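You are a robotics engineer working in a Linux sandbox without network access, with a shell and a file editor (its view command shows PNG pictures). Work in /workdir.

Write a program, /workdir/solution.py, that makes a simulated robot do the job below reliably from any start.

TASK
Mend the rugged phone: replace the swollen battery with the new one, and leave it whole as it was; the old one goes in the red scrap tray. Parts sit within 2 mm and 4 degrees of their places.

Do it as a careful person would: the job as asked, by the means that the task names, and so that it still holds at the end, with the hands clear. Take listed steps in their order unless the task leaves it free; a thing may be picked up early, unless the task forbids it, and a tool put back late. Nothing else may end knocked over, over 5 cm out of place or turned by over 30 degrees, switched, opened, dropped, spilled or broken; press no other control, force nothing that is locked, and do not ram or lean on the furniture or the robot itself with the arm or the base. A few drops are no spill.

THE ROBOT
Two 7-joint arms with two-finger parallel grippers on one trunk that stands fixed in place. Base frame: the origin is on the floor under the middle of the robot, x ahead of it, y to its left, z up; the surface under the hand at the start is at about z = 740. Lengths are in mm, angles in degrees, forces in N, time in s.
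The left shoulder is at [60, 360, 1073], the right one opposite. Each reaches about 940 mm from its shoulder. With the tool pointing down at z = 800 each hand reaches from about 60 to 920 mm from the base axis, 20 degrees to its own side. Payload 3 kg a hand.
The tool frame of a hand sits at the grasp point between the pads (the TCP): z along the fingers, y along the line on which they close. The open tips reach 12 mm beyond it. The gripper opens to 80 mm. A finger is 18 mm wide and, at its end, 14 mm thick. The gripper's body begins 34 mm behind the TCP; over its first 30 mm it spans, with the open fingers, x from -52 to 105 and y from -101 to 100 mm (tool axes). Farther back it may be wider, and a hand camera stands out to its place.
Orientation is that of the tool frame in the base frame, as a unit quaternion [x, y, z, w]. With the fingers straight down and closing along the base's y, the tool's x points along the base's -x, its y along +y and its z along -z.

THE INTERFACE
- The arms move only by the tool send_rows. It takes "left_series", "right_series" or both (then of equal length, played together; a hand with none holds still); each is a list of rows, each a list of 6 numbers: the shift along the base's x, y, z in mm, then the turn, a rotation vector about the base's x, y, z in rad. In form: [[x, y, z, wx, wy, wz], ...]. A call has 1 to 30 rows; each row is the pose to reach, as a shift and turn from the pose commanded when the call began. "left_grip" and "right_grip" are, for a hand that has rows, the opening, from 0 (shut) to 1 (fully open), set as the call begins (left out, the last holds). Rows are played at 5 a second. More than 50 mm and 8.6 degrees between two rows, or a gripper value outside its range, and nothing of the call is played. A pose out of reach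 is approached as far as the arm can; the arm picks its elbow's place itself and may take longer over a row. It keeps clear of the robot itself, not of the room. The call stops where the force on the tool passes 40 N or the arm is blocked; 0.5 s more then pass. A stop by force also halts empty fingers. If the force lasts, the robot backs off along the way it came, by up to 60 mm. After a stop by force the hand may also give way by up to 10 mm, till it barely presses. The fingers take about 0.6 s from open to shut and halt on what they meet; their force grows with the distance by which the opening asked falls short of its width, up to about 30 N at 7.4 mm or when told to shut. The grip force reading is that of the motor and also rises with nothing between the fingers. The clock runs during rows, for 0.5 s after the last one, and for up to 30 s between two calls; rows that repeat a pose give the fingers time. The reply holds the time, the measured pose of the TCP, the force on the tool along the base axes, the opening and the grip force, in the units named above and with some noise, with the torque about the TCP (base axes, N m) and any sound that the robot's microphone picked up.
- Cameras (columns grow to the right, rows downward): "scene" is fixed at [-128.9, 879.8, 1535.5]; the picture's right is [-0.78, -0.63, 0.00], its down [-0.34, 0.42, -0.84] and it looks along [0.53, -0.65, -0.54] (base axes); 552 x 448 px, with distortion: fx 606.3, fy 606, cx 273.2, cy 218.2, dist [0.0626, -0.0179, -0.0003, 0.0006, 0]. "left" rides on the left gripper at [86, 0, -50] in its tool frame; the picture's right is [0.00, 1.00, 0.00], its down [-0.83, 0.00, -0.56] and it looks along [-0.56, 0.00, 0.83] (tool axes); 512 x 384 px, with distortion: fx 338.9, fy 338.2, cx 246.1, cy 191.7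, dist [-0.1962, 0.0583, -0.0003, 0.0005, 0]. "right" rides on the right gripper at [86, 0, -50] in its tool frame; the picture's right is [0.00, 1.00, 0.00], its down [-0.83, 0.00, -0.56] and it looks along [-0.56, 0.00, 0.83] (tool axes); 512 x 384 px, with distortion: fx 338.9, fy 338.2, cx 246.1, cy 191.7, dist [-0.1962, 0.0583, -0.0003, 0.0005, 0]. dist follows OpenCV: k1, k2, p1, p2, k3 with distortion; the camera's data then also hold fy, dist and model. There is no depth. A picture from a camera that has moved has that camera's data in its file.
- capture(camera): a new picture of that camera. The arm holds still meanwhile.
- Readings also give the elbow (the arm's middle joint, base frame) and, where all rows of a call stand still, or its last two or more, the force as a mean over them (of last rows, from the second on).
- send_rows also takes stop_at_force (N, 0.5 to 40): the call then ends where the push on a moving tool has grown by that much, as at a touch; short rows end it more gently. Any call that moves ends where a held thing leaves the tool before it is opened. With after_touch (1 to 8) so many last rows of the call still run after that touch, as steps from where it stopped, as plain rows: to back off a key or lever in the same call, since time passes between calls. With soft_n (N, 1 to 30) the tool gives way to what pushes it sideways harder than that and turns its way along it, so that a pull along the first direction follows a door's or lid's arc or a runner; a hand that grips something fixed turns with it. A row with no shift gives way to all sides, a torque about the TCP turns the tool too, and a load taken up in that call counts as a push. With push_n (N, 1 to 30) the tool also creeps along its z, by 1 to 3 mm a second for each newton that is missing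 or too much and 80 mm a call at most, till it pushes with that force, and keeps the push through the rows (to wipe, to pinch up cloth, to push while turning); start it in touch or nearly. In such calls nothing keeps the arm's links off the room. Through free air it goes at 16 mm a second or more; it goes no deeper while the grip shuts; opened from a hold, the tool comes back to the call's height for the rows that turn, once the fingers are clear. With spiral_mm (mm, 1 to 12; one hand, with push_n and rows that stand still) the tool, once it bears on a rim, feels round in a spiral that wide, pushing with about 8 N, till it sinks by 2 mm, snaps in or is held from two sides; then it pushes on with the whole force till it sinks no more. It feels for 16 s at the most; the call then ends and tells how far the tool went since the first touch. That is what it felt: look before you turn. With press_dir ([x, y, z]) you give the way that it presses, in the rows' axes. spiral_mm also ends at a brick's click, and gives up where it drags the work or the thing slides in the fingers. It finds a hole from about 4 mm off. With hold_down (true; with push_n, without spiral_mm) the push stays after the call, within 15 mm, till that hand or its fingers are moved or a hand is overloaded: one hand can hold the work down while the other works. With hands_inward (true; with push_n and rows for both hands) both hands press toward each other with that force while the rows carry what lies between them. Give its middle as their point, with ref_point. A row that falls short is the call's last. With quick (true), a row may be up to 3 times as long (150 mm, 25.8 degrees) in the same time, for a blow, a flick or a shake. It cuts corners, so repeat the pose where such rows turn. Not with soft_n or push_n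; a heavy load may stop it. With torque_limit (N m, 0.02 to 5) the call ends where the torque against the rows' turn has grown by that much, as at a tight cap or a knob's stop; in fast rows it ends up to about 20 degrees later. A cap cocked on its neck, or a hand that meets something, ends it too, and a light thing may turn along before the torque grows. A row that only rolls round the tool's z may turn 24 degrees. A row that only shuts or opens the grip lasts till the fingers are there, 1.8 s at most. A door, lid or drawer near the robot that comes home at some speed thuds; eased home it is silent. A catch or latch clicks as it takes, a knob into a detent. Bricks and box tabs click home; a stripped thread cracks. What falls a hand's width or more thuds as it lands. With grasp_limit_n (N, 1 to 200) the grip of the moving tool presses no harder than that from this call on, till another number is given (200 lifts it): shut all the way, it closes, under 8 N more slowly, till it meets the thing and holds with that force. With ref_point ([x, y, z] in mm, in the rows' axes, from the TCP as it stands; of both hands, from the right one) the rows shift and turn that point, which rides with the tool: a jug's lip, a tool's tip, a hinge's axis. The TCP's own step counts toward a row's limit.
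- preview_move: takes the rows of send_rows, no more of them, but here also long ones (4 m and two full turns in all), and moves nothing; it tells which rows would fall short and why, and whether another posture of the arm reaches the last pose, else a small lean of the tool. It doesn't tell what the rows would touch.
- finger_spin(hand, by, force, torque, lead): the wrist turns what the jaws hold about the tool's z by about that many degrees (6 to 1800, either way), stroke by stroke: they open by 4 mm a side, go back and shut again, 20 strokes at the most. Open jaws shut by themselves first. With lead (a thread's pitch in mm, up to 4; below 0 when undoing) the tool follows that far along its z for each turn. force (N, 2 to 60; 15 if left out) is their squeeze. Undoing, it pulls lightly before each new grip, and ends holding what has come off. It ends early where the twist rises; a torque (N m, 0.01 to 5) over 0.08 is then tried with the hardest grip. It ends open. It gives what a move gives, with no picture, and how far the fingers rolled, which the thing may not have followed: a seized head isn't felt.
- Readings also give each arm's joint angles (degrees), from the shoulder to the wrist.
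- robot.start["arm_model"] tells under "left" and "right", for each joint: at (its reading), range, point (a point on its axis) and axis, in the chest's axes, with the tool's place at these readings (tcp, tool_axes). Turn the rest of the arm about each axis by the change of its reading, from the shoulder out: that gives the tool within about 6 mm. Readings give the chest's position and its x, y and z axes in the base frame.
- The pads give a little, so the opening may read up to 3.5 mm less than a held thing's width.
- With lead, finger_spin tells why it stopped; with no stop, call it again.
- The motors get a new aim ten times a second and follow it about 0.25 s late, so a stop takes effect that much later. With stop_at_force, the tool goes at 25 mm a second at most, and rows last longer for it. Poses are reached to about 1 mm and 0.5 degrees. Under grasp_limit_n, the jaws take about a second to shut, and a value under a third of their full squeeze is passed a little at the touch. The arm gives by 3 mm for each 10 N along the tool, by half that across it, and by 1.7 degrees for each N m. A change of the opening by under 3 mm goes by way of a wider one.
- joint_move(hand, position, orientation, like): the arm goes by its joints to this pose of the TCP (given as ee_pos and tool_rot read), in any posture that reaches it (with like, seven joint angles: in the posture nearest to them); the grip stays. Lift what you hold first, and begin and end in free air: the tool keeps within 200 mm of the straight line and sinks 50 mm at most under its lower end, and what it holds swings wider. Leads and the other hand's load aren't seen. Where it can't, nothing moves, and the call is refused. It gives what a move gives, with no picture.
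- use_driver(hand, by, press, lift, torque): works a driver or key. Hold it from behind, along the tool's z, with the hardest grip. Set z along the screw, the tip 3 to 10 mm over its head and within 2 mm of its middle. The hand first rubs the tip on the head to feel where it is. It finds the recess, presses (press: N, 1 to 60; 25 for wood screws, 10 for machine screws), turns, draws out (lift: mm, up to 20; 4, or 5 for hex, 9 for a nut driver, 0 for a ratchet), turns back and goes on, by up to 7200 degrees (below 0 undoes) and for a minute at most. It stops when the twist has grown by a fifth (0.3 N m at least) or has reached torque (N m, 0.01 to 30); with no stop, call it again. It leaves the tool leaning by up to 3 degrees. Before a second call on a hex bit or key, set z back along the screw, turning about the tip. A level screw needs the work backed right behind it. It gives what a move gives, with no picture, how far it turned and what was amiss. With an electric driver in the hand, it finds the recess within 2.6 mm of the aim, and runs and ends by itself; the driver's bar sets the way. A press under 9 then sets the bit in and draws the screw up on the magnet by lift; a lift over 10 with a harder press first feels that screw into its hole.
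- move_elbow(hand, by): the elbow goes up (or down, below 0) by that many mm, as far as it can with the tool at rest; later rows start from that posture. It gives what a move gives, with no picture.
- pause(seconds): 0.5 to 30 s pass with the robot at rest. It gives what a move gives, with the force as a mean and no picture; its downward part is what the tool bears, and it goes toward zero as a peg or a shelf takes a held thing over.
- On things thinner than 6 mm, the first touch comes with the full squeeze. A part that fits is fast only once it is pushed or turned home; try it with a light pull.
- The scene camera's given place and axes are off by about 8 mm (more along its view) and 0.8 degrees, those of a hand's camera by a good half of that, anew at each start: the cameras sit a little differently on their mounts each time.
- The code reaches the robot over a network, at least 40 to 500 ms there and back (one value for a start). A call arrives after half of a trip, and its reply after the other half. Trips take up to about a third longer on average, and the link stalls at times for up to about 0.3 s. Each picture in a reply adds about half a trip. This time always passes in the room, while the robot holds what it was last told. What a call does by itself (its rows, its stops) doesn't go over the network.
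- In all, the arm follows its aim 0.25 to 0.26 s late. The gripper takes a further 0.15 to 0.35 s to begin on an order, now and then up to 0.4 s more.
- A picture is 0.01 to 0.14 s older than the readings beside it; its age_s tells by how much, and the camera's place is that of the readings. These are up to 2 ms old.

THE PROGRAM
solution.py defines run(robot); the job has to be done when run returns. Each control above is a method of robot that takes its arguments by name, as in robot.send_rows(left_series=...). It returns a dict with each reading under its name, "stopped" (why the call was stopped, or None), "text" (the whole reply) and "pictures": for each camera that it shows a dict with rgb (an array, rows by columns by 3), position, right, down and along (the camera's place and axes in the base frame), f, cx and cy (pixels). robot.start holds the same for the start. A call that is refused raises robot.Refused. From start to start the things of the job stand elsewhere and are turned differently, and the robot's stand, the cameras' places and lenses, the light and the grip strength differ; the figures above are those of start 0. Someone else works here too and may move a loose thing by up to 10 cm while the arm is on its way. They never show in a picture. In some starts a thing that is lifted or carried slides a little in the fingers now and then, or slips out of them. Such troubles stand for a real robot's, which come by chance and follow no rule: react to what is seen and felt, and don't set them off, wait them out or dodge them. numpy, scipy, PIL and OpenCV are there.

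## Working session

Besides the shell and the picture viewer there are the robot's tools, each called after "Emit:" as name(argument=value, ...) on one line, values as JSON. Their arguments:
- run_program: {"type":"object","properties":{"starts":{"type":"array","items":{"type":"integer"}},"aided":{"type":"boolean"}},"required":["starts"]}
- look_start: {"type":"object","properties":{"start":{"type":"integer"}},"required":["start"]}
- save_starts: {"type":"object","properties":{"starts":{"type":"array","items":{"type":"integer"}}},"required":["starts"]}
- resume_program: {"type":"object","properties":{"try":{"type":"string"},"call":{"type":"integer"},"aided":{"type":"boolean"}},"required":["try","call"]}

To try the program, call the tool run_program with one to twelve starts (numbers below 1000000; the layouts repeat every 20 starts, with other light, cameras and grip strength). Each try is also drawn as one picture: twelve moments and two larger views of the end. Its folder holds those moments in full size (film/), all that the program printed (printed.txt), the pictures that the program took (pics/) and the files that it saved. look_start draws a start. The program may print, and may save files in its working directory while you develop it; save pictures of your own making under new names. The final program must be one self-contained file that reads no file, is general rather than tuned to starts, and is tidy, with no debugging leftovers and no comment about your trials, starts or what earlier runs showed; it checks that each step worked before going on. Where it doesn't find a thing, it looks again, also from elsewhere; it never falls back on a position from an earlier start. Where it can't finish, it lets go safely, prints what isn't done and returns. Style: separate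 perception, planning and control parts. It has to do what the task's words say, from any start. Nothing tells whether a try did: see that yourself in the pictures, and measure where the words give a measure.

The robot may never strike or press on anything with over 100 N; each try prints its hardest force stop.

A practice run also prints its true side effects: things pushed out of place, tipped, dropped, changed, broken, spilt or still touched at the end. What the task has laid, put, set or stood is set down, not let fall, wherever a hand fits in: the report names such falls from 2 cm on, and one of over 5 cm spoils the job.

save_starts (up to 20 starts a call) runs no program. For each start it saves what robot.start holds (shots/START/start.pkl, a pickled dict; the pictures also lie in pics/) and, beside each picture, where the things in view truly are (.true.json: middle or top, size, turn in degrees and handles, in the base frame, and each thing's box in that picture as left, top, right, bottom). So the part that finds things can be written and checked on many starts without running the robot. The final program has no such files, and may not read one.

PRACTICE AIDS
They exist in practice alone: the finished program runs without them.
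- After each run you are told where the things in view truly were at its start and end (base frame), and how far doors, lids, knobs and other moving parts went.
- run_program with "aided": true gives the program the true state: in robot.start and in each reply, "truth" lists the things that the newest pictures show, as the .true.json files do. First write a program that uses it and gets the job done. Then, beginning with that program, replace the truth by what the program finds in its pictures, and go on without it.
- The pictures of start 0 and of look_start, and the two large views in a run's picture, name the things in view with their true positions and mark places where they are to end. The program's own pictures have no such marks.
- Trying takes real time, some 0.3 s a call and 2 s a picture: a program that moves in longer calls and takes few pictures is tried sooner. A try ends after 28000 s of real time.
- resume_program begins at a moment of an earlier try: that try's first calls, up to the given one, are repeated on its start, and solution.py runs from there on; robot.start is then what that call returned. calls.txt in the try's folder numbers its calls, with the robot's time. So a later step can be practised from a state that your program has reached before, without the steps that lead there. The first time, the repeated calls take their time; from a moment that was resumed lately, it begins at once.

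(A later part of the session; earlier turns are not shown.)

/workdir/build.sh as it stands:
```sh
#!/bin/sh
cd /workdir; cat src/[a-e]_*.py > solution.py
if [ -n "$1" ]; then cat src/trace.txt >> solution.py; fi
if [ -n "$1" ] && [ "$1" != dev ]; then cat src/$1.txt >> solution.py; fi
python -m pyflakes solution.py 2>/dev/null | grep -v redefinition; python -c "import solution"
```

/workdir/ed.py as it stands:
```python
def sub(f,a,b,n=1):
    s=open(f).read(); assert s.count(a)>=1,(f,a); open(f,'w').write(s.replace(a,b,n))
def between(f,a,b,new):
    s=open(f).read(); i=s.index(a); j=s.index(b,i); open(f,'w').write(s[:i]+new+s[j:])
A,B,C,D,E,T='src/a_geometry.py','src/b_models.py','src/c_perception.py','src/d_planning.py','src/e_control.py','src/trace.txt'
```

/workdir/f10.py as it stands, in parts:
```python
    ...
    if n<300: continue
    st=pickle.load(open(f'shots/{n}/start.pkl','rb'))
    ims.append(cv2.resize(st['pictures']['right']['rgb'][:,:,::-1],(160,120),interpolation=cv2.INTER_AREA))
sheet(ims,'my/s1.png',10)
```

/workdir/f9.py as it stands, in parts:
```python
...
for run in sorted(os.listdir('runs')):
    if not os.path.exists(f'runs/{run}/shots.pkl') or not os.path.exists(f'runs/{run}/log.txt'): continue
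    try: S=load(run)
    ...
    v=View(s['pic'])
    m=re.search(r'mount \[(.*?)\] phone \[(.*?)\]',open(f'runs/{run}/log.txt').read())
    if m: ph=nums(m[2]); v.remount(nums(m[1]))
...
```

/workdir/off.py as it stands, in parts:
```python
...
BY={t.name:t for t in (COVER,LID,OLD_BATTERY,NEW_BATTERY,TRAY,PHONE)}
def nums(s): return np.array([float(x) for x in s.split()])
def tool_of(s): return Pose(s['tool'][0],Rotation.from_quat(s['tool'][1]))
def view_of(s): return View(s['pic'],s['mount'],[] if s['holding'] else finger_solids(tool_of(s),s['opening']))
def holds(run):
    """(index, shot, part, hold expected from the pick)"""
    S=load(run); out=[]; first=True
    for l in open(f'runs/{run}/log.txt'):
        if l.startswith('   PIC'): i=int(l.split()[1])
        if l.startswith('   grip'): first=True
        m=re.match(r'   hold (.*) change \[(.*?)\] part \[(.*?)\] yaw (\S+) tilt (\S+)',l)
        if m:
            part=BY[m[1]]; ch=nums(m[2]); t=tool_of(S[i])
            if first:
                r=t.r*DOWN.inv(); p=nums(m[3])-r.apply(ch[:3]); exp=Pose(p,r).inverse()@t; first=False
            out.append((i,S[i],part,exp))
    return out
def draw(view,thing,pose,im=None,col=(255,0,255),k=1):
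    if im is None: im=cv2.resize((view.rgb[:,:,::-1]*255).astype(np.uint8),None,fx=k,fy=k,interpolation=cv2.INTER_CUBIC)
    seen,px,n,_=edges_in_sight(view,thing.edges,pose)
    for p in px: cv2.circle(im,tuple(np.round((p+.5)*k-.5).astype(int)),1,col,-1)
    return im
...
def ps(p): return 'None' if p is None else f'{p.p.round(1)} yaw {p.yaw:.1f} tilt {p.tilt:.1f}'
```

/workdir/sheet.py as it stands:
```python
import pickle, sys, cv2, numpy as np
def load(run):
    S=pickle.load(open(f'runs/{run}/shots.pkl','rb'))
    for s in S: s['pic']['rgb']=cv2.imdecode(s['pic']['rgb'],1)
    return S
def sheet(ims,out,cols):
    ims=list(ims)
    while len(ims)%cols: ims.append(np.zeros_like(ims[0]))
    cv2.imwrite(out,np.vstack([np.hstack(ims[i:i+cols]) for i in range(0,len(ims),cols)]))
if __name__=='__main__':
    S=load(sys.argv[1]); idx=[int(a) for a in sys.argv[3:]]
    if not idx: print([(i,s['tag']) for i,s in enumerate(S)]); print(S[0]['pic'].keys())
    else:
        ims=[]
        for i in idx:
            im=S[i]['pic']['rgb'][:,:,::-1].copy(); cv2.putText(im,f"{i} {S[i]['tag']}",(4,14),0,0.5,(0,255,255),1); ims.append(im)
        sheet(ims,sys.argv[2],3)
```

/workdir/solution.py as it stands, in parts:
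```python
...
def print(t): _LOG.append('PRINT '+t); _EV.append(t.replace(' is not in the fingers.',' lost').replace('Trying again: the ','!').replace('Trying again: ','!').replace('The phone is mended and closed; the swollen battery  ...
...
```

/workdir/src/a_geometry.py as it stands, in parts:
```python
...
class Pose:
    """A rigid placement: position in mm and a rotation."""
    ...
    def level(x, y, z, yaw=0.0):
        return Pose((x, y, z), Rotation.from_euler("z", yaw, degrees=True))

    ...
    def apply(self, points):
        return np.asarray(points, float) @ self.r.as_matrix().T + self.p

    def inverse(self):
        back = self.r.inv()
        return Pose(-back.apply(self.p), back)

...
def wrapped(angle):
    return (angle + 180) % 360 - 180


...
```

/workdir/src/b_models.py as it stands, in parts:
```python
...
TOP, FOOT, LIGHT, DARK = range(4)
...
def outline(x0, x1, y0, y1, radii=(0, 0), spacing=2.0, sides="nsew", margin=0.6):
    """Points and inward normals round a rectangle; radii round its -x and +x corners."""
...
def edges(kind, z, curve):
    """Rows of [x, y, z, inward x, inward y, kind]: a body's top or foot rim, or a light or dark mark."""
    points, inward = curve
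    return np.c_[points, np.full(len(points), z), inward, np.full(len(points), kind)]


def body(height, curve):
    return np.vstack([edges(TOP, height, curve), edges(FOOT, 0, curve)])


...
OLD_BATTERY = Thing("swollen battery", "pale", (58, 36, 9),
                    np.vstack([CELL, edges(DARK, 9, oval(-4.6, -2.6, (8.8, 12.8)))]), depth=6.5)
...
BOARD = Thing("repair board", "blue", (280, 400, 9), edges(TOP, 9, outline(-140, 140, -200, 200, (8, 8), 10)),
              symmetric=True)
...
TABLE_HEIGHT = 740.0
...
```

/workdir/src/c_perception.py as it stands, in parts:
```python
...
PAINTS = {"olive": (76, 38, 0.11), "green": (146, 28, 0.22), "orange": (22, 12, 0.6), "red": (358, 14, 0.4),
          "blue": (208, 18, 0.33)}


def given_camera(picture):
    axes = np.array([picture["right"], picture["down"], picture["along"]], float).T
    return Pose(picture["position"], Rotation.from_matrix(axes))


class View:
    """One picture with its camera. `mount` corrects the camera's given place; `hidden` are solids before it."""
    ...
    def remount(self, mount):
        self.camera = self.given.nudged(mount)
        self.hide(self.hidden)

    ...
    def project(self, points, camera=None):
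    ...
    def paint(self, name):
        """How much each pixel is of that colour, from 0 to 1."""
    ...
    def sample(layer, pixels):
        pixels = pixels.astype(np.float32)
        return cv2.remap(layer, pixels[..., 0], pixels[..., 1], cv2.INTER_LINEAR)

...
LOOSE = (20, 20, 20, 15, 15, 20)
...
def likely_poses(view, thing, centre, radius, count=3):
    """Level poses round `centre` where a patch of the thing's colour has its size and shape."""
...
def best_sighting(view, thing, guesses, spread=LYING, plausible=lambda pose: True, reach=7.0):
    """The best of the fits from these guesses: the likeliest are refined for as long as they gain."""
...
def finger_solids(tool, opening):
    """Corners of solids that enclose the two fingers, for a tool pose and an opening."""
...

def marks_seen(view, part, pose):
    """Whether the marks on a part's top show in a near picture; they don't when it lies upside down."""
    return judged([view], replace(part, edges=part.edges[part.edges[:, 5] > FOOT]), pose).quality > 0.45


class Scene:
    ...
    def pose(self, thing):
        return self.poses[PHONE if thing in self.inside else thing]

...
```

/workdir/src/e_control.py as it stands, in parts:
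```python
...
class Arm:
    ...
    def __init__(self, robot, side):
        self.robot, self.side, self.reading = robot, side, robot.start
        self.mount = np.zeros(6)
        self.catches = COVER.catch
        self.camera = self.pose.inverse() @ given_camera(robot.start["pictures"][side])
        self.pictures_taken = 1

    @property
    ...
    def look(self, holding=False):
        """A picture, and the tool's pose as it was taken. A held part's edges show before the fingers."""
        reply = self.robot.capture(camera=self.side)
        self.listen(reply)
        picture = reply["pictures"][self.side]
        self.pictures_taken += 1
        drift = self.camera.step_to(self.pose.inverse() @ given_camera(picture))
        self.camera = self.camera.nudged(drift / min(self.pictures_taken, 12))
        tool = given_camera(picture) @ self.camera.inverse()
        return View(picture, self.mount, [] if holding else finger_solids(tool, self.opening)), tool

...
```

View /workdir/my/s1.png

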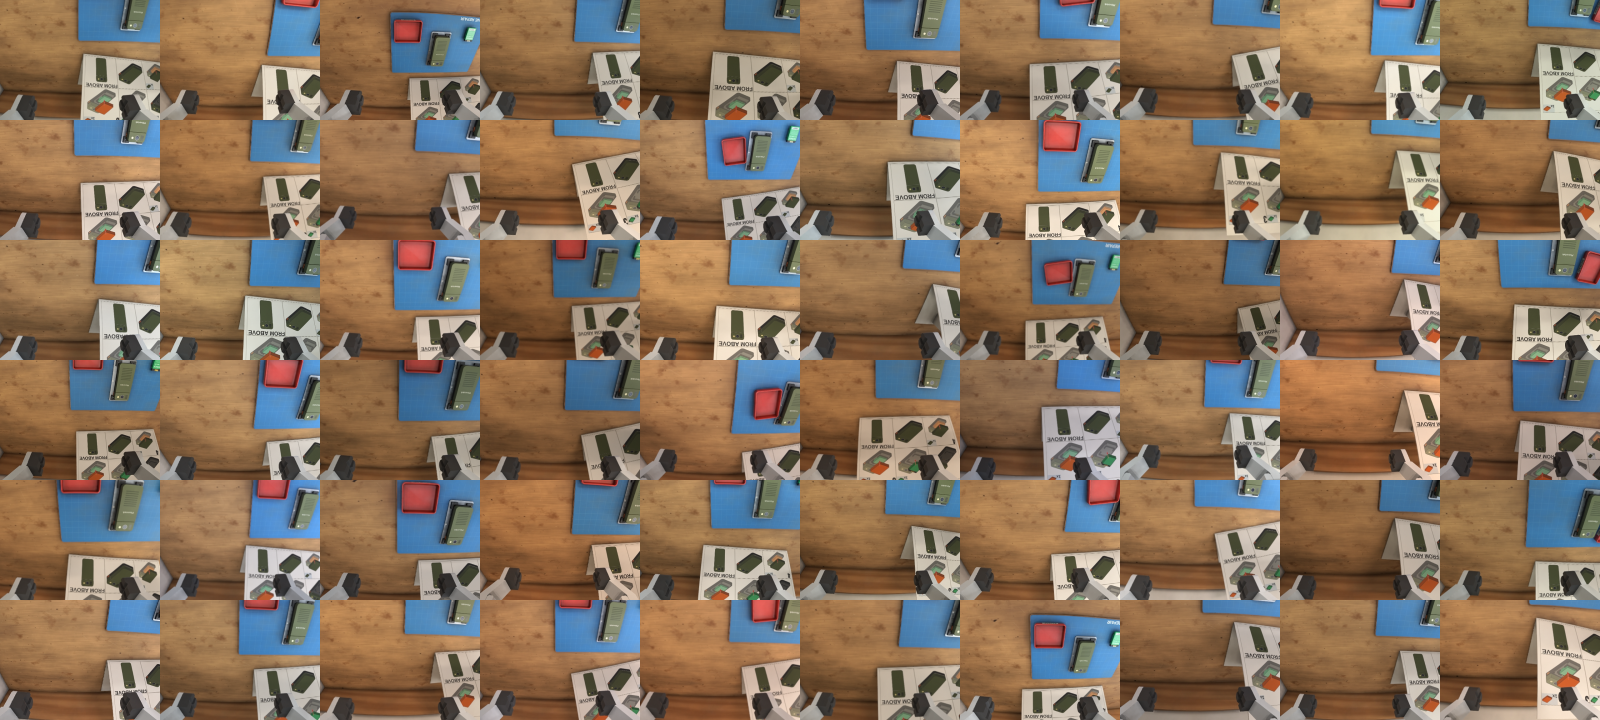

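```bash
cd /workdir && cat > f11.py <<'EOF'
from off import *
import os
def hsv(c): return cv2.cvtColor(np.float32(c)[None,None],cv2.COLOR_RGB2HSV)[0,0]
seen=set(); R=[]
for run in sorted(os.listdir('runs')):
    if not os.path.exists(f'runs/{run}/shots.pkl') or not os.path.exists(f'runs/{run}/log.txt') or run[4:] in seen: continue
    try: S=load(run)
    except Exception as e: continue
    s=S[0]
    if 'calib' not in s['tag'] and 'find' not in s['tag']: continue
    v=View(s['pic'])
    m=re.search(r'mount \[(.*?)\] phone \[(.*?)\]',open(f'runs/{run}/log.txt').read())
    if m: ph=nums(m[2]); v.remount(nums(m[1]))
    elif run.endswith('203'): ph=np.array([517,-25,764.])
    else: continue
    seen.add(run[4:])
    px=v.project(np.array([42,0,14])+ph+np.array([[dx,dy,0] for dx in (-2,0,2) for dy in (-9,0,9)]))
    ol=np.median(v.sample(v.rgb,px[None])[0],0)
    mat=np.median(v.rgb[v.paint('blue')>0.9],0)
    im=v.rgb; fin=np.median(np.vstack([im[365:380,45:60].reshape(-1,3),im[365:380,440:455].reshape(-1,3)]),0)
    R.append(np.r_[mat,hsv(ol),hsv(ol/mat*(0.295,0.52,0.72)),hsv(ol/fin*fin[1])])
R=np.array(R); np.set_printoptions(suppress=True,precision=3,linewidth=150)
print(len(R)); print(R.mean(0)); print(R.std(0)); print(R.min(0)); print(R.max(0))
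# start pictures: mat colour
M=[]
for n in sorted(int(x) for x in os.listdir('shots')):
    st=pickle.load(open(f'shots/{n}/start.pkl','rb'))
    for c in ('left','right','scene'):
        v=View(st['pictures'][c]); b=v.paint('blue')>0.9
        if b.sum()>3000: mat=np.median(v.rgb[b],0); M.append(np.r_[n,['left','right','scene'].index(c),mat,mat[0]/mat[1],mat[2]/mat[1],hsv(mat)])
M=np.array(M)
for k in range(3):
    m=M[M[:,1]==k]; print(k,len(m)); print(np.percentile(m[:,2:],[0,5,50,95,100],axis=0))
for col in (3,5,6):
    m=M[M[:,1]<2]; o=np.argsort(m[:,col]); print(col,m[o[:4],:2].astype(int).tolist(),m[o[-4:],:2].astype(int).tolist())
EOF
python f11.py
```

```text
41
[ 0.282  0.492  0.681 76.485  0.26   0.446 77.513  0.26   0.472 77.592  0.25   0.446]
[ 0.038  0.057  0.085 11.434  0.035  0.052  6.574  0.021  0.011  3.284  0.017  0.052]
[ 0.216  0.365  0.498 57.425  0.172  0.331 68.895  0.216  0.45  70.162  0.21   0.331]
[  0.365   0.608   0.918 116.16    0.331   0.551  91.618   0.3     0.493  89.57    0.282   0.551]
0 80
[[  0.192   0.384   0.525   0.5     1.248 202.326   0.534   0.525]
 [  0.219   0.412   0.572   0.511   1.319 205.321   0.567   0.572]
 [  0.271   0.492   0.68    0.547   1.399 207.96    0.612   0.68 ]
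 [  0.314   0.565   0.788   0.579   1.466 210.      0.644   0.788]
 [  0.349   0.635   0.859   0.589   1.495 210.87    0.651   0.859]]
1 80
[[  0.231   0.4     0.529   0.527   1.268 203.762   0.48    0.529]
 [  0.243   0.415   0.58    0.548   1.303 206.013   0.523   0.58 ]
 [  0.31    0.518   0.71    0.591   1.362 208.361   0.567   0.71 ]
 [  0.365   0.608   0.834   0.62    1.429 210.58    0.609   0.834]
 [  0.447   0.725   0.976   0.669   1.504 211.475   0.639   0.976]]
2 80
[[  0.149   0.29    0.408   0.482   1.304 203.721   0.549   0.408]
 [  0.157   0.325   0.459   0.492   1.342 206.151   0.567   0.459]
 [  0.224   0.418   0.59    0.532   1.416 208.676   0.62    0.59 ]
 [  0.29    0.518   0.749   0.595   1.486 211.34    0.664   0.749]
 [  0.31    0.561   0.769   0.617   1.549 212.967   0.68    0.769]]
3 [[14, 0], [337, 0], [323, 1], [8, 0]] [[308, 1], [324, 0], [3, 1], [4, 1]]
5 [[14, 0], [353, 0], [16, 0], [343, 0]] [[335, 1], [313, 1], [354, 1], [338, 1]]
6 [[318, 0], [318, 1], [309, 0], [338, 1]] [[341, 0], [328, 0], [12, 0], [336, 1]]
```

```bash
cd /workdir && python - <<'EOF'
from ed import *
sub(C,'''def marks_seen(view, part, pose):''','''def colour_gains(picture, fingers):
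    """Factors for red, green and blue that undo the picture's colour cast, so that the fingers look grey."""
    view = View(picture, hidden=fingers)
    _, saturation, value = cv2.split(view.hsv)
    grey = view.rgb[(view.clear == 0) & (saturation < 0.25) & (value > 0.3) & (value < 0.97)]
    return np.median(grey[:, 1:2] / grey, 0) if len(grey) > 200 else np.ones(3)


def marks_seen(view, part, pose):''')
sub(E,'''        self.pictures_taken = 1
''','''        self.gains = colour_gains(robot.start["pictures"][side], finger_solids(self.pose, self.opening))
        self.pictures_taken = 1
''')
sub(E,'''        picture = reply["pictures"][self.side]
''','''        picture = reply["pictures"][self.side]
        picture = dict(picture, rgb=cv2.transform(picture["rgb"], np.diag(self.gains)))
''')
EOF
cat > f12.py <<'EOF'
from off import *
import os, json
def hsv(c): return cv2.cvtColor(np.float32(c)[None,None],cv2.COLOR_RGB2HSV)[0,0]
np.set_printoptions(suppress=True,precision=3,linewidth=150)
def start_gains(run,side):
    p=json.load(open(f'runs/{run}/pics/000_{side}.json')); p['rgb']=cv2.imread(f'runs/{run}/pics/000_{side}.png')[:,:,::-1].copy()
    cam=given_camera(p); tool=cam@Pose((86,0,-50),Rotation.from_matrix(np.array([[0,1,0],[-.829,0,-.559],[-.559,0,.829]]).T)).inverse()
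    return colour_gains(p,finger_solids(tool,80))
seen=set(); R=[]
for run in sorted(os.listdir('runs')):
    if not os.path.exists(f'runs/{run}/shots.pkl') or not os.path.exists(f'runs/{run}/log.txt') or run[4:] in seen: continue
    try: S=load(run)
    except Exception as e: continue
    s=S[0]
    if 'calib' not in s['tag'] and 'find' not in s['tag']: continue
    v=View(s['pic'])
    m=re.search(r'mount \[(.*?)\] phone \[(.*?)\]',open(f'runs/{run}/log.txt').read())
    if m: ph=nums(m[2]); v.remount(nums(m[1]))
    elif run.endswith('203'): ph=np.array([517,-25,764.])
    else: continue
    seen.add(run[4:])
    px=v.project(np.array([42,0,14])+ph+np.array([[dx,dy,0] for dx in (-2,0,2) for dy in (-9,0,9)]))
    ol=np.median(v.sample(v.rgb,px[None])[0],0)
    g=start_gains(run,'left' if ph[1]>0 else 'right')
    g2=colour_gains(s['pic'],finger_solids(tool_of(s),80))
    R.append(np.r_[g,hsv(ol),hsv(ol*g),hsv(ol*g2)])
R=np.array(R)
print(len(R)); print(R.mean(0)); print(R.std(0)); print(R.min(0)); print(R.max(0))
EOF
python f12.py
```

```text
41
[ 0.965  1.     1.047 76.485  0.26   0.446 87.005  0.226  0.446 79.93   0.244  0.446]
[ 0.035  0.     0.042 11.434  0.035  0.052  4.199  0.019  0.052  3.217  0.015  0.052]
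[ 0.898  1.     0.95  57.425  0.172  0.331 77.364  0.192  0.331 75.251  0.221  0.331]
[  1.042   1.      1.114 116.16    0.331   0.551  95.404   0.269   0.551  92.787   0.276   0.551]
```

```bash
cd /workdir && cat > f13.py <<'EOF'
from off import *
import os, json
def hsv(c): return cv2.cvtColor(np.float32(c)[None],cv2.COLOR_RGB2HSV)[0]
np.set_printoptions(suppress=True,precision=2,linewidth=150)
def start_gains(run,side):
    p=json.load(open(f'runs/{run}/pics/000_{side}.json')); p['rgb']=cv2.imread(f'runs/{run}/pics/000_{side}.png')[:,:,::-1].copy()
    cam=given_camera(p); tool=cam@Pose((86,0,-50),Rotation.from_matrix(np.array([[0,1,0],[-.829,0,-.559],[-.559,0,.829]]).T)).inverse()
    return colour_gains(p,finger_solids(tool,80))
seen=set(); D={}
for run in sorted(os.listdir('runs'))[::-1]:
    if not os.path.exists(f'runs/{run}/shots.pkl') or not os.path.exists(f'runs/{run}/log.txt') or run[4:] in seen or run<'026': continue
    L=open(f'runs/{run}/log.txt').read(); m=re.search(r'mount \[(.*?)\] phone \[(.*?)\]',L)
    if not m: continue
    seen.add(run[4:]); S=load(run); g=start_gains(run,'left' if nums(m[2])[1]>0 else 'right'); done=set()
    for l in L.split('\n'):
        if l.startswith('   PIC'): i=int(l.split()[1])
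        m=re.match(r'   examine (.*?) \[(.*?)\] yaw (\S+) tilt 0.0 q=0.[89]',l)
        if m and m[1] not in done and m[1]!='phone':
            t=BY[m[1]]; done.add(m[1]); pose=Pose.level(*nums(m[2]),float(m[3])); v=view_of(S[i])
            e=t.edges[t.edges[:,5]==TOP]; pts=e[:,:3]+np.c_[e[:,3:5],np.zeros(len(e))]*1.3
            px=v.project(pose.apply(pts)); ok=v.sample(v.clear,px[None])[0]>.99
            c=v.sample(cv2.GaussianBlur(v.rgb,(0,0),1),px[None])[0][ok]
            for k,gg in enumerate((1,g,g*(1.036,1,.955))):
                h=hsv(c*gg); h[:,0]=wrapped(h[:,0]); D.setdefault((t.name,k),[]).append(np.percentile(h,[15,85],axis=0))
for k in sorted(D):
    a=np.array(D[k]); print(k,len(a),'min',a[:,0].min(0),'median',np.median(a.mean(1),0),'max',a[:,1].max(0))
EOF
python f13.py
```

```text
('back cover', 0) 28 min [57.81  0.19  0.26] median [70.78  0.28  0.39] max [101.79   0.35   0.51]
('back cover', 1) 28 min [72.69  0.2   0.26] median [84.14  0.24  0.39] max [94.7   0.29  0.51]
('back cover', 2) 28 min [64.84  0.23  0.26] median [73.76  0.28  0.39] max [81.43  0.32  0.51]
('new battery', 0) 25 min [133.86   0.46   0.44] median [141.95   0.59   0.61] max [150.02   0.72   0.74]
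('new battery', 1) 25 min [141.25   0.48   0.44] median [145.59   0.62   0.61] max [149.11   0.71   0.74]
('new battery', 2) 25 min [136.76   0.46   0.44] median [141.68   0.61   0.61] max [145.22   0.7    0.74]
('scrap tray', 0) 28 min [-23.29   0.41   0.44] median [-1.97  0.56  0.65] max [5.06 0.77 0.86]
('scrap tray', 1) 28 min [-25.21   0.38   0.4 ] median [-6.49  0.53  0.64] max [2.92 0.74 0.82]
('scrap tray', 2) 28 min [-18.32   0.4    0.41] median [-3.41  0.56  0.66] max [3.76 0.76 0.85]
('seal lid', 0) 18 min [16.42  0.54  0.52] median [21.91  0.71  0.77] max [24.98  0.81  0.93]
('seal lid', 1) 18 min [15.99  0.53  0.47] median [22.79  0.68  0.74] max [24.94  0.79  0.91]
('seal lid', 2) 18 min [16.56  0.57  0.49] median [22.38  0.71  0.76] max [24.31  0.81  0.94]
('swollen battery', 0) 28 min [-164.39    0.01    0.51] median [34.14  0.14  0.68] max [98.73  0.21  0.91]
('swollen battery', 1) 28 min [-170.3     0.01    0.47] median [48.76  0.04  0.65] max [169.05   0.12   0.85]
('swollen battery', 2) 28 min [30.56  0.06  0.48] median [37.19  0.12  0.67] max [44.2   0.18  0.88]
```

```bash
cd /workdir && python - <<'EOF'
from ed import *
sub(C,'''that undo the picture's colour cast, so that the fingers look grey."""''','''that undo the picture's colour cast, judged by the grey fingers."""''')
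sub(C,'''    return np.median(grey[:, 1:2] / grey, 0) if len(grey) > 200 else np.ones(3)''','''    return FINGER_TINT * np.median(grey[:, 1:2] / grey, 0) if len(grey) > 200 else np.ones(3)''')
sub(C,'''          "blue": (208, 18, 0.33)}
''','''          "blue": (208, 18, 0.33)}
FINGER_TINT = np.array([1.035, 1.0, 0.955])
''')
EOF
cat > f14.py <<'EOF'
from off import *
import os, json
np.set_printoptions(suppress=True,precision=2,linewidth=150)
R=[]
for n in sorted(int(x) for x in os.listdir('shots')):
    if n<300: continue
    st=pickle.load(open(f'shots/{n}/start.pkl','rb'))
    v=View(st['pictures']['scene']); b=likely_poses(v,BOARD,np.array([550,0,TABLE_HEIGHT]),600,1)
    if not b: print('NO BOARD',n); continue
    side='left' if b[0].p[1]>0 else 'right'; p=st['pictures'][side]
    tool=Pose(st[f'{side}_ee_pos'],Rotation.from_quat(st[f'{side}_tool_rot']))
    g=colour_gains(p,finger_solids(tool,80)); v=View(p)
    gr=v.rgb.mean(2); lap=gr-cv2.GaussianBlur(gr,(0,0),1.0)
    grain=np.median(abs(lap))*255
    gx=np.hypot(*np.gradient(gr)); g2=np.hypot(*np.gradient(cv2.GaussianBlur(gr,(0,0),1.5)))
    sharp=np.percentile(gx,99.7)/np.percentile(g2,99.7)
    wood=np.median(v.rgb[(abs(v.hsv[...,0]-28)<12)&(v.hsv[...,1]>.3)][:,1])
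    cam=tool.inverse()@given_camera(p)
    R.append(np.r_[n,side=='right',g[0],g[2],g[0]*g[2],wood,grain/wood,sharp,p['f'],cam.p])
R=np.array(R); print(np.percentile(R[:,2:],[0,50,100],axis=0))
for c,name in enumerate('R B RB bright grain sharp f'.split(),2):
    o=np.argsort(R[:,c]); print(name,'low',R[o[:3],0].astype(int),R[o[:3],c],'high',R[o[-3:],0].astype(int),R[o[-3:],c])
EOF
python f14.py
```

```text
[[  0.92   0.92   0.94   0.32   1.16   1.57 338.9   82.8   -1.5  -50.1 ]
 [  0.98   1.01   0.99   0.46   1.51   2.03 338.9   86.1   -0.05 -49.8 ]
 [  1.06   1.08   1.05   0.56   2.06   2.61 338.9   87.6    1.2  -45.3 ]]
R low [338 354 343] [0.92 0.93 0.93] high [357 321 353] [1.05 1.05 1.06]
B low [357 341 337] [0.92 0.94 0.95] high [319 304 318] [1.07 1.07 1.08]
RB low [328 339 358] [0.94 0.94 0.94] high [330 304 321] [1.04 1.04 1.05]
bright low [323 348 327] [0.32 0.34 0.34] high [300 350 313] [0.54 0.55 0.56]
grain low [313 318 352] [1.16 1.18 1.19] high [312 327 337] [2.   2.03 2.06]
sharp low [318 313 336] [1.57 1.59 1.6 ] high [337 345 321] [2.52 2.56 2.61]
f low [300 301 302] [338.9 338.9 338.9] high [357 358 359] [338.9 338.9 338.9]
```

```bash
cd /workdir && ./build.sh dev
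```

```text
(no output)
```

Emit:
run_program(starts=[203,338,354,353,357,318,323,313,337,321,328,336])

```text
start 203: the program ran to its end; ended at 305 s after 172 calls; force stops 0; side effects: none; picture: runs/034_start203/film.png
truly, at the start (base frame, mm): new battery middle [453.0, 95.0, 762.0], turned -90.0 degrees; phone back cover middle [517.0, -25.0, 771.0], turned -90.0 degrees; scrap red top [451.0, -160.0, 753.0], turned -90.0 degrees; red scrap tray middle [451.0, -160.0, 760.0], turned -90.0 degrees; rugged phone leaflet middle [796.0, 75.0, 873.0], turned -87.0 degrees; rugged phone middle [533.0, -25.0, 766.0], turned -90.0 degrees; red staff t-shirt middle [452.0, 481.0, 782.0]; phone repair board middle [523.0, -25.0, 750.0], turned -90.0 degrees
truly, at the end (base frame, mm): phone back cover middle [518.0, -25.0, 771.0], turned -90.0 degrees; swollen battery middle [450.0, -160.0, 758.0], turned -90.0 degrees; scrap red top [451.0, -160.0, 753.0], turned -90.0 degrees; red staff t-shirt middle [452.0, 481.0, 782.0]
spiral | spiral | OK cpu 24

start 338: the program ran to its end; ended at 271 s after 175 calls; force stops 0; side effects: none; picture: runs/034_start338/film.png
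truly, at the start (base frame, mm): new battery middle [403.0, 195.0, 762.0], turned -90.0 degrees; phone back cover middle [467.0, 75.0, 771.0], turned -90.0 degrees; scrap red top [401.0, -60.0, 753.0], turned -90.0 degrees; red staff t-shirt middle [402.0, 581.0, 782.0]; rugged phone leaflet middle [772.0, 192.0, 873.0], turned -91.0 degrees; red scrap tray middle [401.0, -60.0, 760.0], turned -90.0 degrees; rugged phone middle [483.0, 75.0, 766.0], turned -90.0 degrees; phone repair board middle [473.0, 75.0, 750.0], turned -90.0 degrees
truly, at the end (base frame, mm): phone back cover middle [466.0, 76.0, 771.0], turned -90.0 degrees; swollen battery middle [398.0, -56.0, 758.0], turned -90.0 degrees; scrap red top [400.0, -60.0, 753.0], turned -90.0 degrees
slid back [0.2 -2.7 0.0] | slid new  [0.1 -3.2 -0.0] | spiral | spiral | OK cpu 27

start 354: the program ran to its end; ended at 261 s after 168 calls; force stops 0; side effects: none; picture: runs/034_start354/film.png
truly, at the start (base frame, mm): new battery middle [453.0, 95.0, 762.0], turned -90.0 degrees; phone back cover middle [517.0, -25.0, 771.0], turned -90.0 degrees; scrap red top [528.0, -120.0, 753.0], turned -171.0 degrees; red scrap tray middle [528.0, -120.0, 760.0], turned -171.0 degrees; rugged phone middle [533.0, -25.0, 766.0], turned -90.0 degrees; phone repair board middle [523.0, -25.0, 750.0], turned -90.0 degrees; rugged phone leaflet middle [840.0, 62.0, 873.0], turned -81.0 degrees
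truly, at the end (base frame, mm): new battery middle [517.0, -25.0, 769.0], turned -90.0 degrees; phone back cover middle [517.0, -25.0, 771.0], turned -91.0 degrees; swollen battery middle [527.0, -118.0, 758.0], turned 9.0 degrees; scrap red top [528.0, -120.0, 753.0], turned -171.0 degrees; red staff t-shirt middle [452.0, 481.0, 782.0]
spiral | OK cpu 34

start 353: the program ran to its end; ended at 308 s after 165 calls; force stops 0; side effects: none; picture: runs/034_start353/film.png
truly, at the start (base frame, mm): new battery middle [453.0, 195.0, 762.0], turned -90.0 degrees; phone back cover middle [517.0, 75.0, 771.0], turned -90.0 degrees; scrap red top [451.0, -60.0, 753.0], turned -90.0 degrees; rugged phone middle [533.0, 75.0, 766.0], turned -90.0 degrees; red scrap tray middle [451.0, -60.0, 760.0], turned -90.0 degrees; phone repair board middle [523.0, 75.0, 750.0], turned -90.0 degrees; rugged phone leaflet middle [824.0, 175.0, 873.0], turned -77.0 degrees; red staff t-shirt middle [452.0, 581.0, 782.0]
truly, at the end (base frame, mm): phone back cover middle [517.0, 75.0, 771.0], turned -90.0 degrees; swollen battery middle [451.0, -60.0, 758.0], turned -90.0 degrees; scrap red top [451.0, -60.0, 753.0], turned -90.0 degrees; red staff t-shirt middle [452.0, 581.0, 782.0]
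OK cpu 36

start 357: the program ran to its end; ended at 272 s after 175 calls; force stops 0; side effects: none; picture: runs/034_start357/film.png
truly, at the start (base frame, mm): new battery middle [403.0, 145.0, 762.0], turned -90.0 degrees; phone back cover middle [467.0, 25.0, 771.0], turned -90.0 degrees; scrap red top [401.0, -110.0, 753.0], turned -90.0 degrees; rugged phone middle [483.0, 25.0, 766.0], turned -90.0 degrees; phone repair board middle [473.0, 25.0, 750.0], turned -90.0 degrees; rugged phone leaflet middle [748.0, 141.0, 873.0], turned -93.0 degrees; red scrap tray middle [401.0, -110.0, 760.0], turned -90.0 degrees; red staff t-shirt middle [402.0, 531.0, 782.0]
truly, at the end (base frame, mm): phone back cover middle [466.0, 28.0, 771.0], turned -90.0 degrees; swollen battery middle [402.0, -108.0, 758.0], turned -90.0 degrees; scrap red top [401.0, -108.0, 753.0], turned -90.0 degrees; red staff t-shirt middle [402.0, 531.0, 782.0]
spiral | spiral | OK cpu 35

start 318: the program ran to its end; ended at 316 s after 210 calls; force stops 0; side effects: none; picture: runs/034_start318/film.png
truly, at the start (base frame, mm): new battery middle [403.0, 195.0, 762.0], turned -90.0 degrees; phone back cover middle [467.0, 75.0, 771.0], turned -90.0 degrees; scrap red top [401.0, -60.0, 753.0], turned -90.0 degrees; rugged phone middle [483.0, 75.0, 766.0], turned -90.0 degrees; red staff t-shirt middle [402.0, 581.0, 782.0]; phone repair board middle [473.0, 75.0, 750.0], turned -90.0 degrees; rugged phone leaflet middle [772.0, 192.0, 873.0], turned -91.0 degrees; red scrap tray middle [401.0, -60.0, 760.0], turned -90.0 degrees
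truly, at the end (base frame, mm): phone back cover middle [467.0, 75.0, 771.0], turned -90.0 degrees; swollen battery middle [401.0, -61.0, 758.0], turned -90.0 degrees; scrap red top [401.0, -60.0, 753.0], turned -90.0 degrees; red staff t-shirt middle [402.0, 581.0, 782.0]
!new battery lost | spiral | slid back [0.1 -4.3 -0.0] | OK cpu 42

start 323: the program ran to its end; ended at 267 s after 174 calls; force stops 0; side effects: none; picture: runs/034_start323/film.png
truly, at the start (base frame, mm): new battery middle [453.0, 95.0, 762.0], turned -90.0 degrees; phone back cover middle [517.0, -25.0, 771.0], turned -90.0 degrees; scrap red top [451.0, -160.0, 753.0], turned -90.0 degrees; rugged phone leaflet middle [796.0, 74.0, 873.0], turned -87.0 degrees; red scrap tray middle [451.0, -160.0, 760.0], turned -90.0 degrees; red staff t-shirt middle [452.0, 481.0, 782.0]; rugged phone middle [533.0, -25.0, 766.0], turned -90.0 degrees; phone repair board middle [523.0, -25.0, 750.0], turned -90.0 degrees
truly, at the end (base frame, mm): phone back cover middle [517.0, -26.0, 771.0], turned -90.0 degrees; swollen battery middle [452.0, -159.0, 758.0], turned -90.0 degrees; scrap red top [451.0, -160.0, 753.0], turned -90.0 degrees; red staff t-shirt middle [452.0, 481.0, 782.0]
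spiral | spiral | OK cpu 25

start 313: the program ran to its end; ended at 246 s after 168 calls; force stops 0; side effects: none; picture: runs/034_start313/film.png
truly, at the start (base frame, mm): new battery middle [453.0, 195.0, 762.0], turned -90.0 degrees; phone back cover middle [517.0, 75.0, 771.0], turned -90.0 degrees; scrap red top [451.0, -60.0, 753.0], turned -90.0 degrees; red staff t-shirt middle [452.0, 581.0, 782.0]; rugged phone middle [533.0, 75.0, 766.0], turned -90.0 degrees; red scrap tray middle [451.0, -60.0, 760.0], turned -90.0 degrees; phone repair board middle [523.0, 75.0, 750.0], turned -90.0 degrees; rugged phone leaflet middle [824.0, 175.0, 873.0], turned -77.0 degrees
truly, at the end (base frame, mm): phone back cover middle [517.0, 74.0, 771.0], turned -90.0 degrees; swollen battery middle [453.0, -61.0, 758.0], turned -90.0 degrees; scrap red top [451.0, -60.0, 753.0], turned -90.0 degrees; red staff t-shirt middle [452.0, 581.0, 782.0]
spiral | OK cpu 26

start 337: the program ran to its end; ended at 276 s after 172 calls; force stops 0; side effects: none; picture: runs/034_start337/film.png
truly, at the start (base frame, mm): new battery middle [403.0, 145.0, 762.0], turned -90.0 degrees; phone back cover middle [467.0, 25.0, 771.0], turned -90.0 degrees; red scrap tray middle [401.0, -110.0, 760.0], turned -90.0 degrees; rugged phone middle [483.0, 25.0, 766.0], turned -90.0 degrees; rugged phone leaflet middle [748.0, 141.0, 873.0], turned -93.0 degrees; phone repair board middle [473.0, 25.0, 750.0], turned -90.0 degrees
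truly, at the end (base frame, mm): phone back cover middle [467.0, 26.0, 771.0], turned -90.0 degrees; swollen battery middle [402.0, -109.0, 758.0], turned -89.0 degrees; red staff t-shirt middle [402.0, 531.0, 782.0]
unconfirmed seal #34 | OK cpu 31

start 321: the program ran to its end; ended at 262 s after 170 calls; force stops 0; side effects: none; picture: runs/034_start321/film.png
truly, at the start (base frame, mm): new battery middle [403.0, 45.0, 762.0], turned -90.0 degrees; phone back cover middle [467.0, -75.0, 771.0], turned -90.0 degrees; scrap red top [401.0, -210.0, 753.0], turned -90.0 degrees; red scrap tray middle [401.0, -210.0, 760.0], turned -90.0 degrees; rugged phone middle [483.0, -75.0, 766.0], turned -90.0 degrees; rugged phone leaflet middle [773.0, -88.0, 873.0], turned -97.0 degrees; phone repair board middle [473.0, -75.0, 750.0], turned -90.0 degrees
truly, at the end (base frame, mm): phone back cover middle [466.0, -77.0, 771.0], turned -90.0 degrees; swollen battery middle [403.0, -209.0, 758.0], turned -90.0 degrees; scrap red top [401.0, -211.0, 753.0], turned -90.0 degrees; red staff t-shirt middle [402.0, 431.0, 782.0]
spiral | OK cpu 29

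start 328: the program ran to its end; ended at 402 s after 230 calls; force stops 0; side effects: none; picture: runs/034_start328/film.png
truly, at the start (base frame, mm): new battery middle [403.0, 45.0, 762.0], turned -90.0 degrees; phone back cover middle [467.0, -75.0, 771.0], turned -90.0 degrees; scrap red top [401.0, -210.0, 753.0], turned -90.0 degrees; rugged phone middle [483.0, -75.0, 766.0], turned -90.0 degrees; phone repair board middle [473.0, -75.0, 750.0], turned -90.0 degrees; rugged phone leaflet middle [758.0, -19.0, 873.0], turned -97.0 degrees; red scrap tray middle [401.0, -210.0, 760.0], turned -90.0 degrees; red staff t-shirt middle [402.0, 431.0, 782.0]
truly, at the end (base frame, mm): new battery middle [468.0, -76.0, 769.0], turned -90.0 degrees; phone back cover middle [467.0, -75.0, 771.0], turned -90.0 degrees; swollen battery middle [402.0, -214.0, 758.0], turned -92.0 degrees; scrap red top [401.0, -210.0, 753.0], turned -90.0 degrees; red staff t-shirt middle [402.0, 431.0, 782.0]
!swollen battery lost | unconfirmed seal #46 | OK cpu 48

start 336: the program ran to its end; ended at 259 s after 172 calls; force stops 0; side effects: none; picture: runs/034_start336/film.png
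truly, at the start (base frame, mm): new battery middle [453.0, 245.0, 762.0], turned -90.0 degrees; phone back cover middle [517.0, 125.0, 771.0], turned -90.0 degrees; scrap red top [451.0, -10.0, 753.0], turned -90.0 degrees; rugged phone middle [533.0, 125.0, 766.0], turned -90.0 degrees; red staff t-shirt middle [452.0, 631.0, 782.0]; rugged phone leaflet middle [825.0, 89.0, 873.0], turned -88.0 degrees; phone repair board middle [523.0, 125.0, 750.0], turned -90.0 degrees; red scrap tray middle [451.0, -10.0, 760.0], turned -90.0 degrees
truly, at the end (base frame, mm): phone back cover middle [517.0, 126.0, 771.0], turned -90.0 degrees; swollen battery middle [453.0, -9.0, 758.0], turned -89.0 degrees; scrap red top [451.0, -9.0, 753.0], turned -90.0 degrees; red staff t-shirt middle [452.0, 631.0, 782.0]
slid new  [0.0 -4.2 0.0] | spiral | spiral | OK cpu 38
```

```bash
cd /workdir && cat > f15.py <<'EOF'
from off import *
run='029_start111'; S=load(run)
def edge_model(part):
    top=part.edges[part.edges[:,5]==TOP]; L,W,H=part.size
    return replace(part,size=(L,H,W),edges=body(W,outline(top[:,0].min(),top[:,0].max(),-H/2,H/2)),symmetric=True)
M=edge_model(OLD_BATTERY); ims=[]
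for i in (36,37,38,39,40,41,42,44,46,47,49,53):
    v=view_of(S[i]); t=time.time()
    g=likely_poses(v,M,np.array([523,25,749.]),300,4)
    s=best_sighting(v,M,g,(20,20,4,8,4,20))
    tr=best_sighting(v,M,[Pose.level(485,81,749,-17),Pose.level(485,81,749,-17)@Pose((-3,0,0))],(20,20,4,8,4,20))
    up=Pose.level(485,81,767,-17)@Pose(rotation=Rotation.from_euler('x',90,degrees=True))@Pose((0,0,-4.5))
    own=best_sighting(v,OLD_BATTERY,[up],LOOSE)
    print(i,[ (tuple(x.p[:2].astype(int).tolist()),int(x.yaw)) for x in g],'|',ps(s.pose),round(s.quality,2),'| true',ps(tr.pose),round(tr.quality,2),'| own',round(own.quality,2),round(own.pose.tilt))
    im=draw(v,M,tr.pose,k=2); c=(v.project(np.array([485,81,767.]))*2).astype(int); im=cv2.copyMakeBorder(im,200,200,200,200,0)[c[1]+50:c[1]+350,c[0]+50:c[0]+350]; ims.append(im)
sheet(ims,'my/s1.png',6)
EOF
python f15.py
```

```text
36 [((488, 81), -15), ((561, -7), 0), ((561, 60), 0), ((534, -7), 0)] | [487.4  81.7 748.3] yaw -16.3 tilt 1.9 1.0 | true [487.4  81.7 748.3] yaw -16.2 tilt 1.8 1.0 | own 0.58 92
37 [((486, 79), -15), ((559, 62), 0), ((509, -2), 0), ((458, 39), -89)] | [492.3  76.6 749.2] yaw -15.5 tilt 4.5 0.95 | true [492.3  76.6 749.2] yaw -15.5 tilt 4.5 0.95 | own 0.53 86
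38 [((544, 67), 0), ((478, 74), -15), ((571, 70), 7), ((526, 37), 0)] | [521.8  26.4 748.9] yaw 0.5 tilt 11.0 0.76 | true [484.7  80.9 748.8] yaw -16.0 tilt 1.0 0.84 | own 0.38 82
39 [((488, 81), -15), ((561, -7), 0), ((561, 60), 0), ((534, -7), 0)] | [487.6  81.5 748.5] yaw -16.4 tilt 2.1 1.0 | true [487.5  81.5 748.5] yaw -16.3 tilt 2.1 0.99 | own 0.55 92
40 [((544, 67), 0), ((571, 67), 0), ((463, 21), -89), ((526, 17), 0)] | [540.4  76.2 747.9] yaw 0.5 tilt 5.1 0.61 | true [485.5  79.6 745.8] yaw -15.5 tilt 1.2 0.82 | own 0.44 88
41 [((541, 65), 0), ((569, 67), 0), ((478, 73), -22), ((526, 17), 0)] | [485.3  79.3 746.3] yaw -15.0 tilt 1.9 0.87 | true [485.6  79.3 746.6] yaw -15.0 tilt 2.1 0.86 | own 0.46 87
42 [((549, 65), 0), ((460, 19), -89), ((486, 76), -22), ((576, 67), 7)] | [482.6  74.6 746.6] yaw -16.4 tilt 10.1 0.87 | true [482.4  74.5 746.7] yaw -16.4 tilt 10.2 0.87 | own 0.41 96
44 [((554, 65), 0), ((460, 16), -89), ((486, 79), -15), ((509, -2), 0)] | [484.5  78.7 747.8] yaw -15.4 tilt 3.8 0.88 | true [485.2  78.5 747.1] yaw -15.3 tilt 3.7 0.88 | own 0.51 90
46 [((488, 81), -15), ((561, -7), 0), ((564, 60), 0), ((534, -7), 0)] | [487.4  80.9 748.6] yaw -16.2 tilt 1.8 0.99 | true [487.3  80.9 748.7] yaw -16.2 tilt 1.7 1.0 | own 0.55 92
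47 [((506, -7), 0), ((549, -7), 0), ((549, 57), 0), ((521, 57), 0)] | [510.7  -9.  752.2] yaw 0.1 tilt 7.7 0.92 | true [485.9  80.4 746.3] yaw -16.6 tilt 3.3 0.69 | own 0.35 91
49 [((551, -7), 0), ((506, -7), 0), ((529, 57), 0), ((556, 57), 0)] | [532.4  44.7 746.7] yaw 0.4 tilt 15.1 0.76 | true [485.8  80.3 745.9] yaw -16.2 tilt 2.6 0.7 | own 0.39 88
53 [((481, 84), -15), ((504, -2), 0), ((453, 16), -89), ((531, -2), 0)] | [486.3  80.7 748.7] yaw -15.9 tilt 0.6 0.92 | true [486.3  80.7 748.7] yaw -15.9 tilt 0.6 0.92 | own 0.51 91
```

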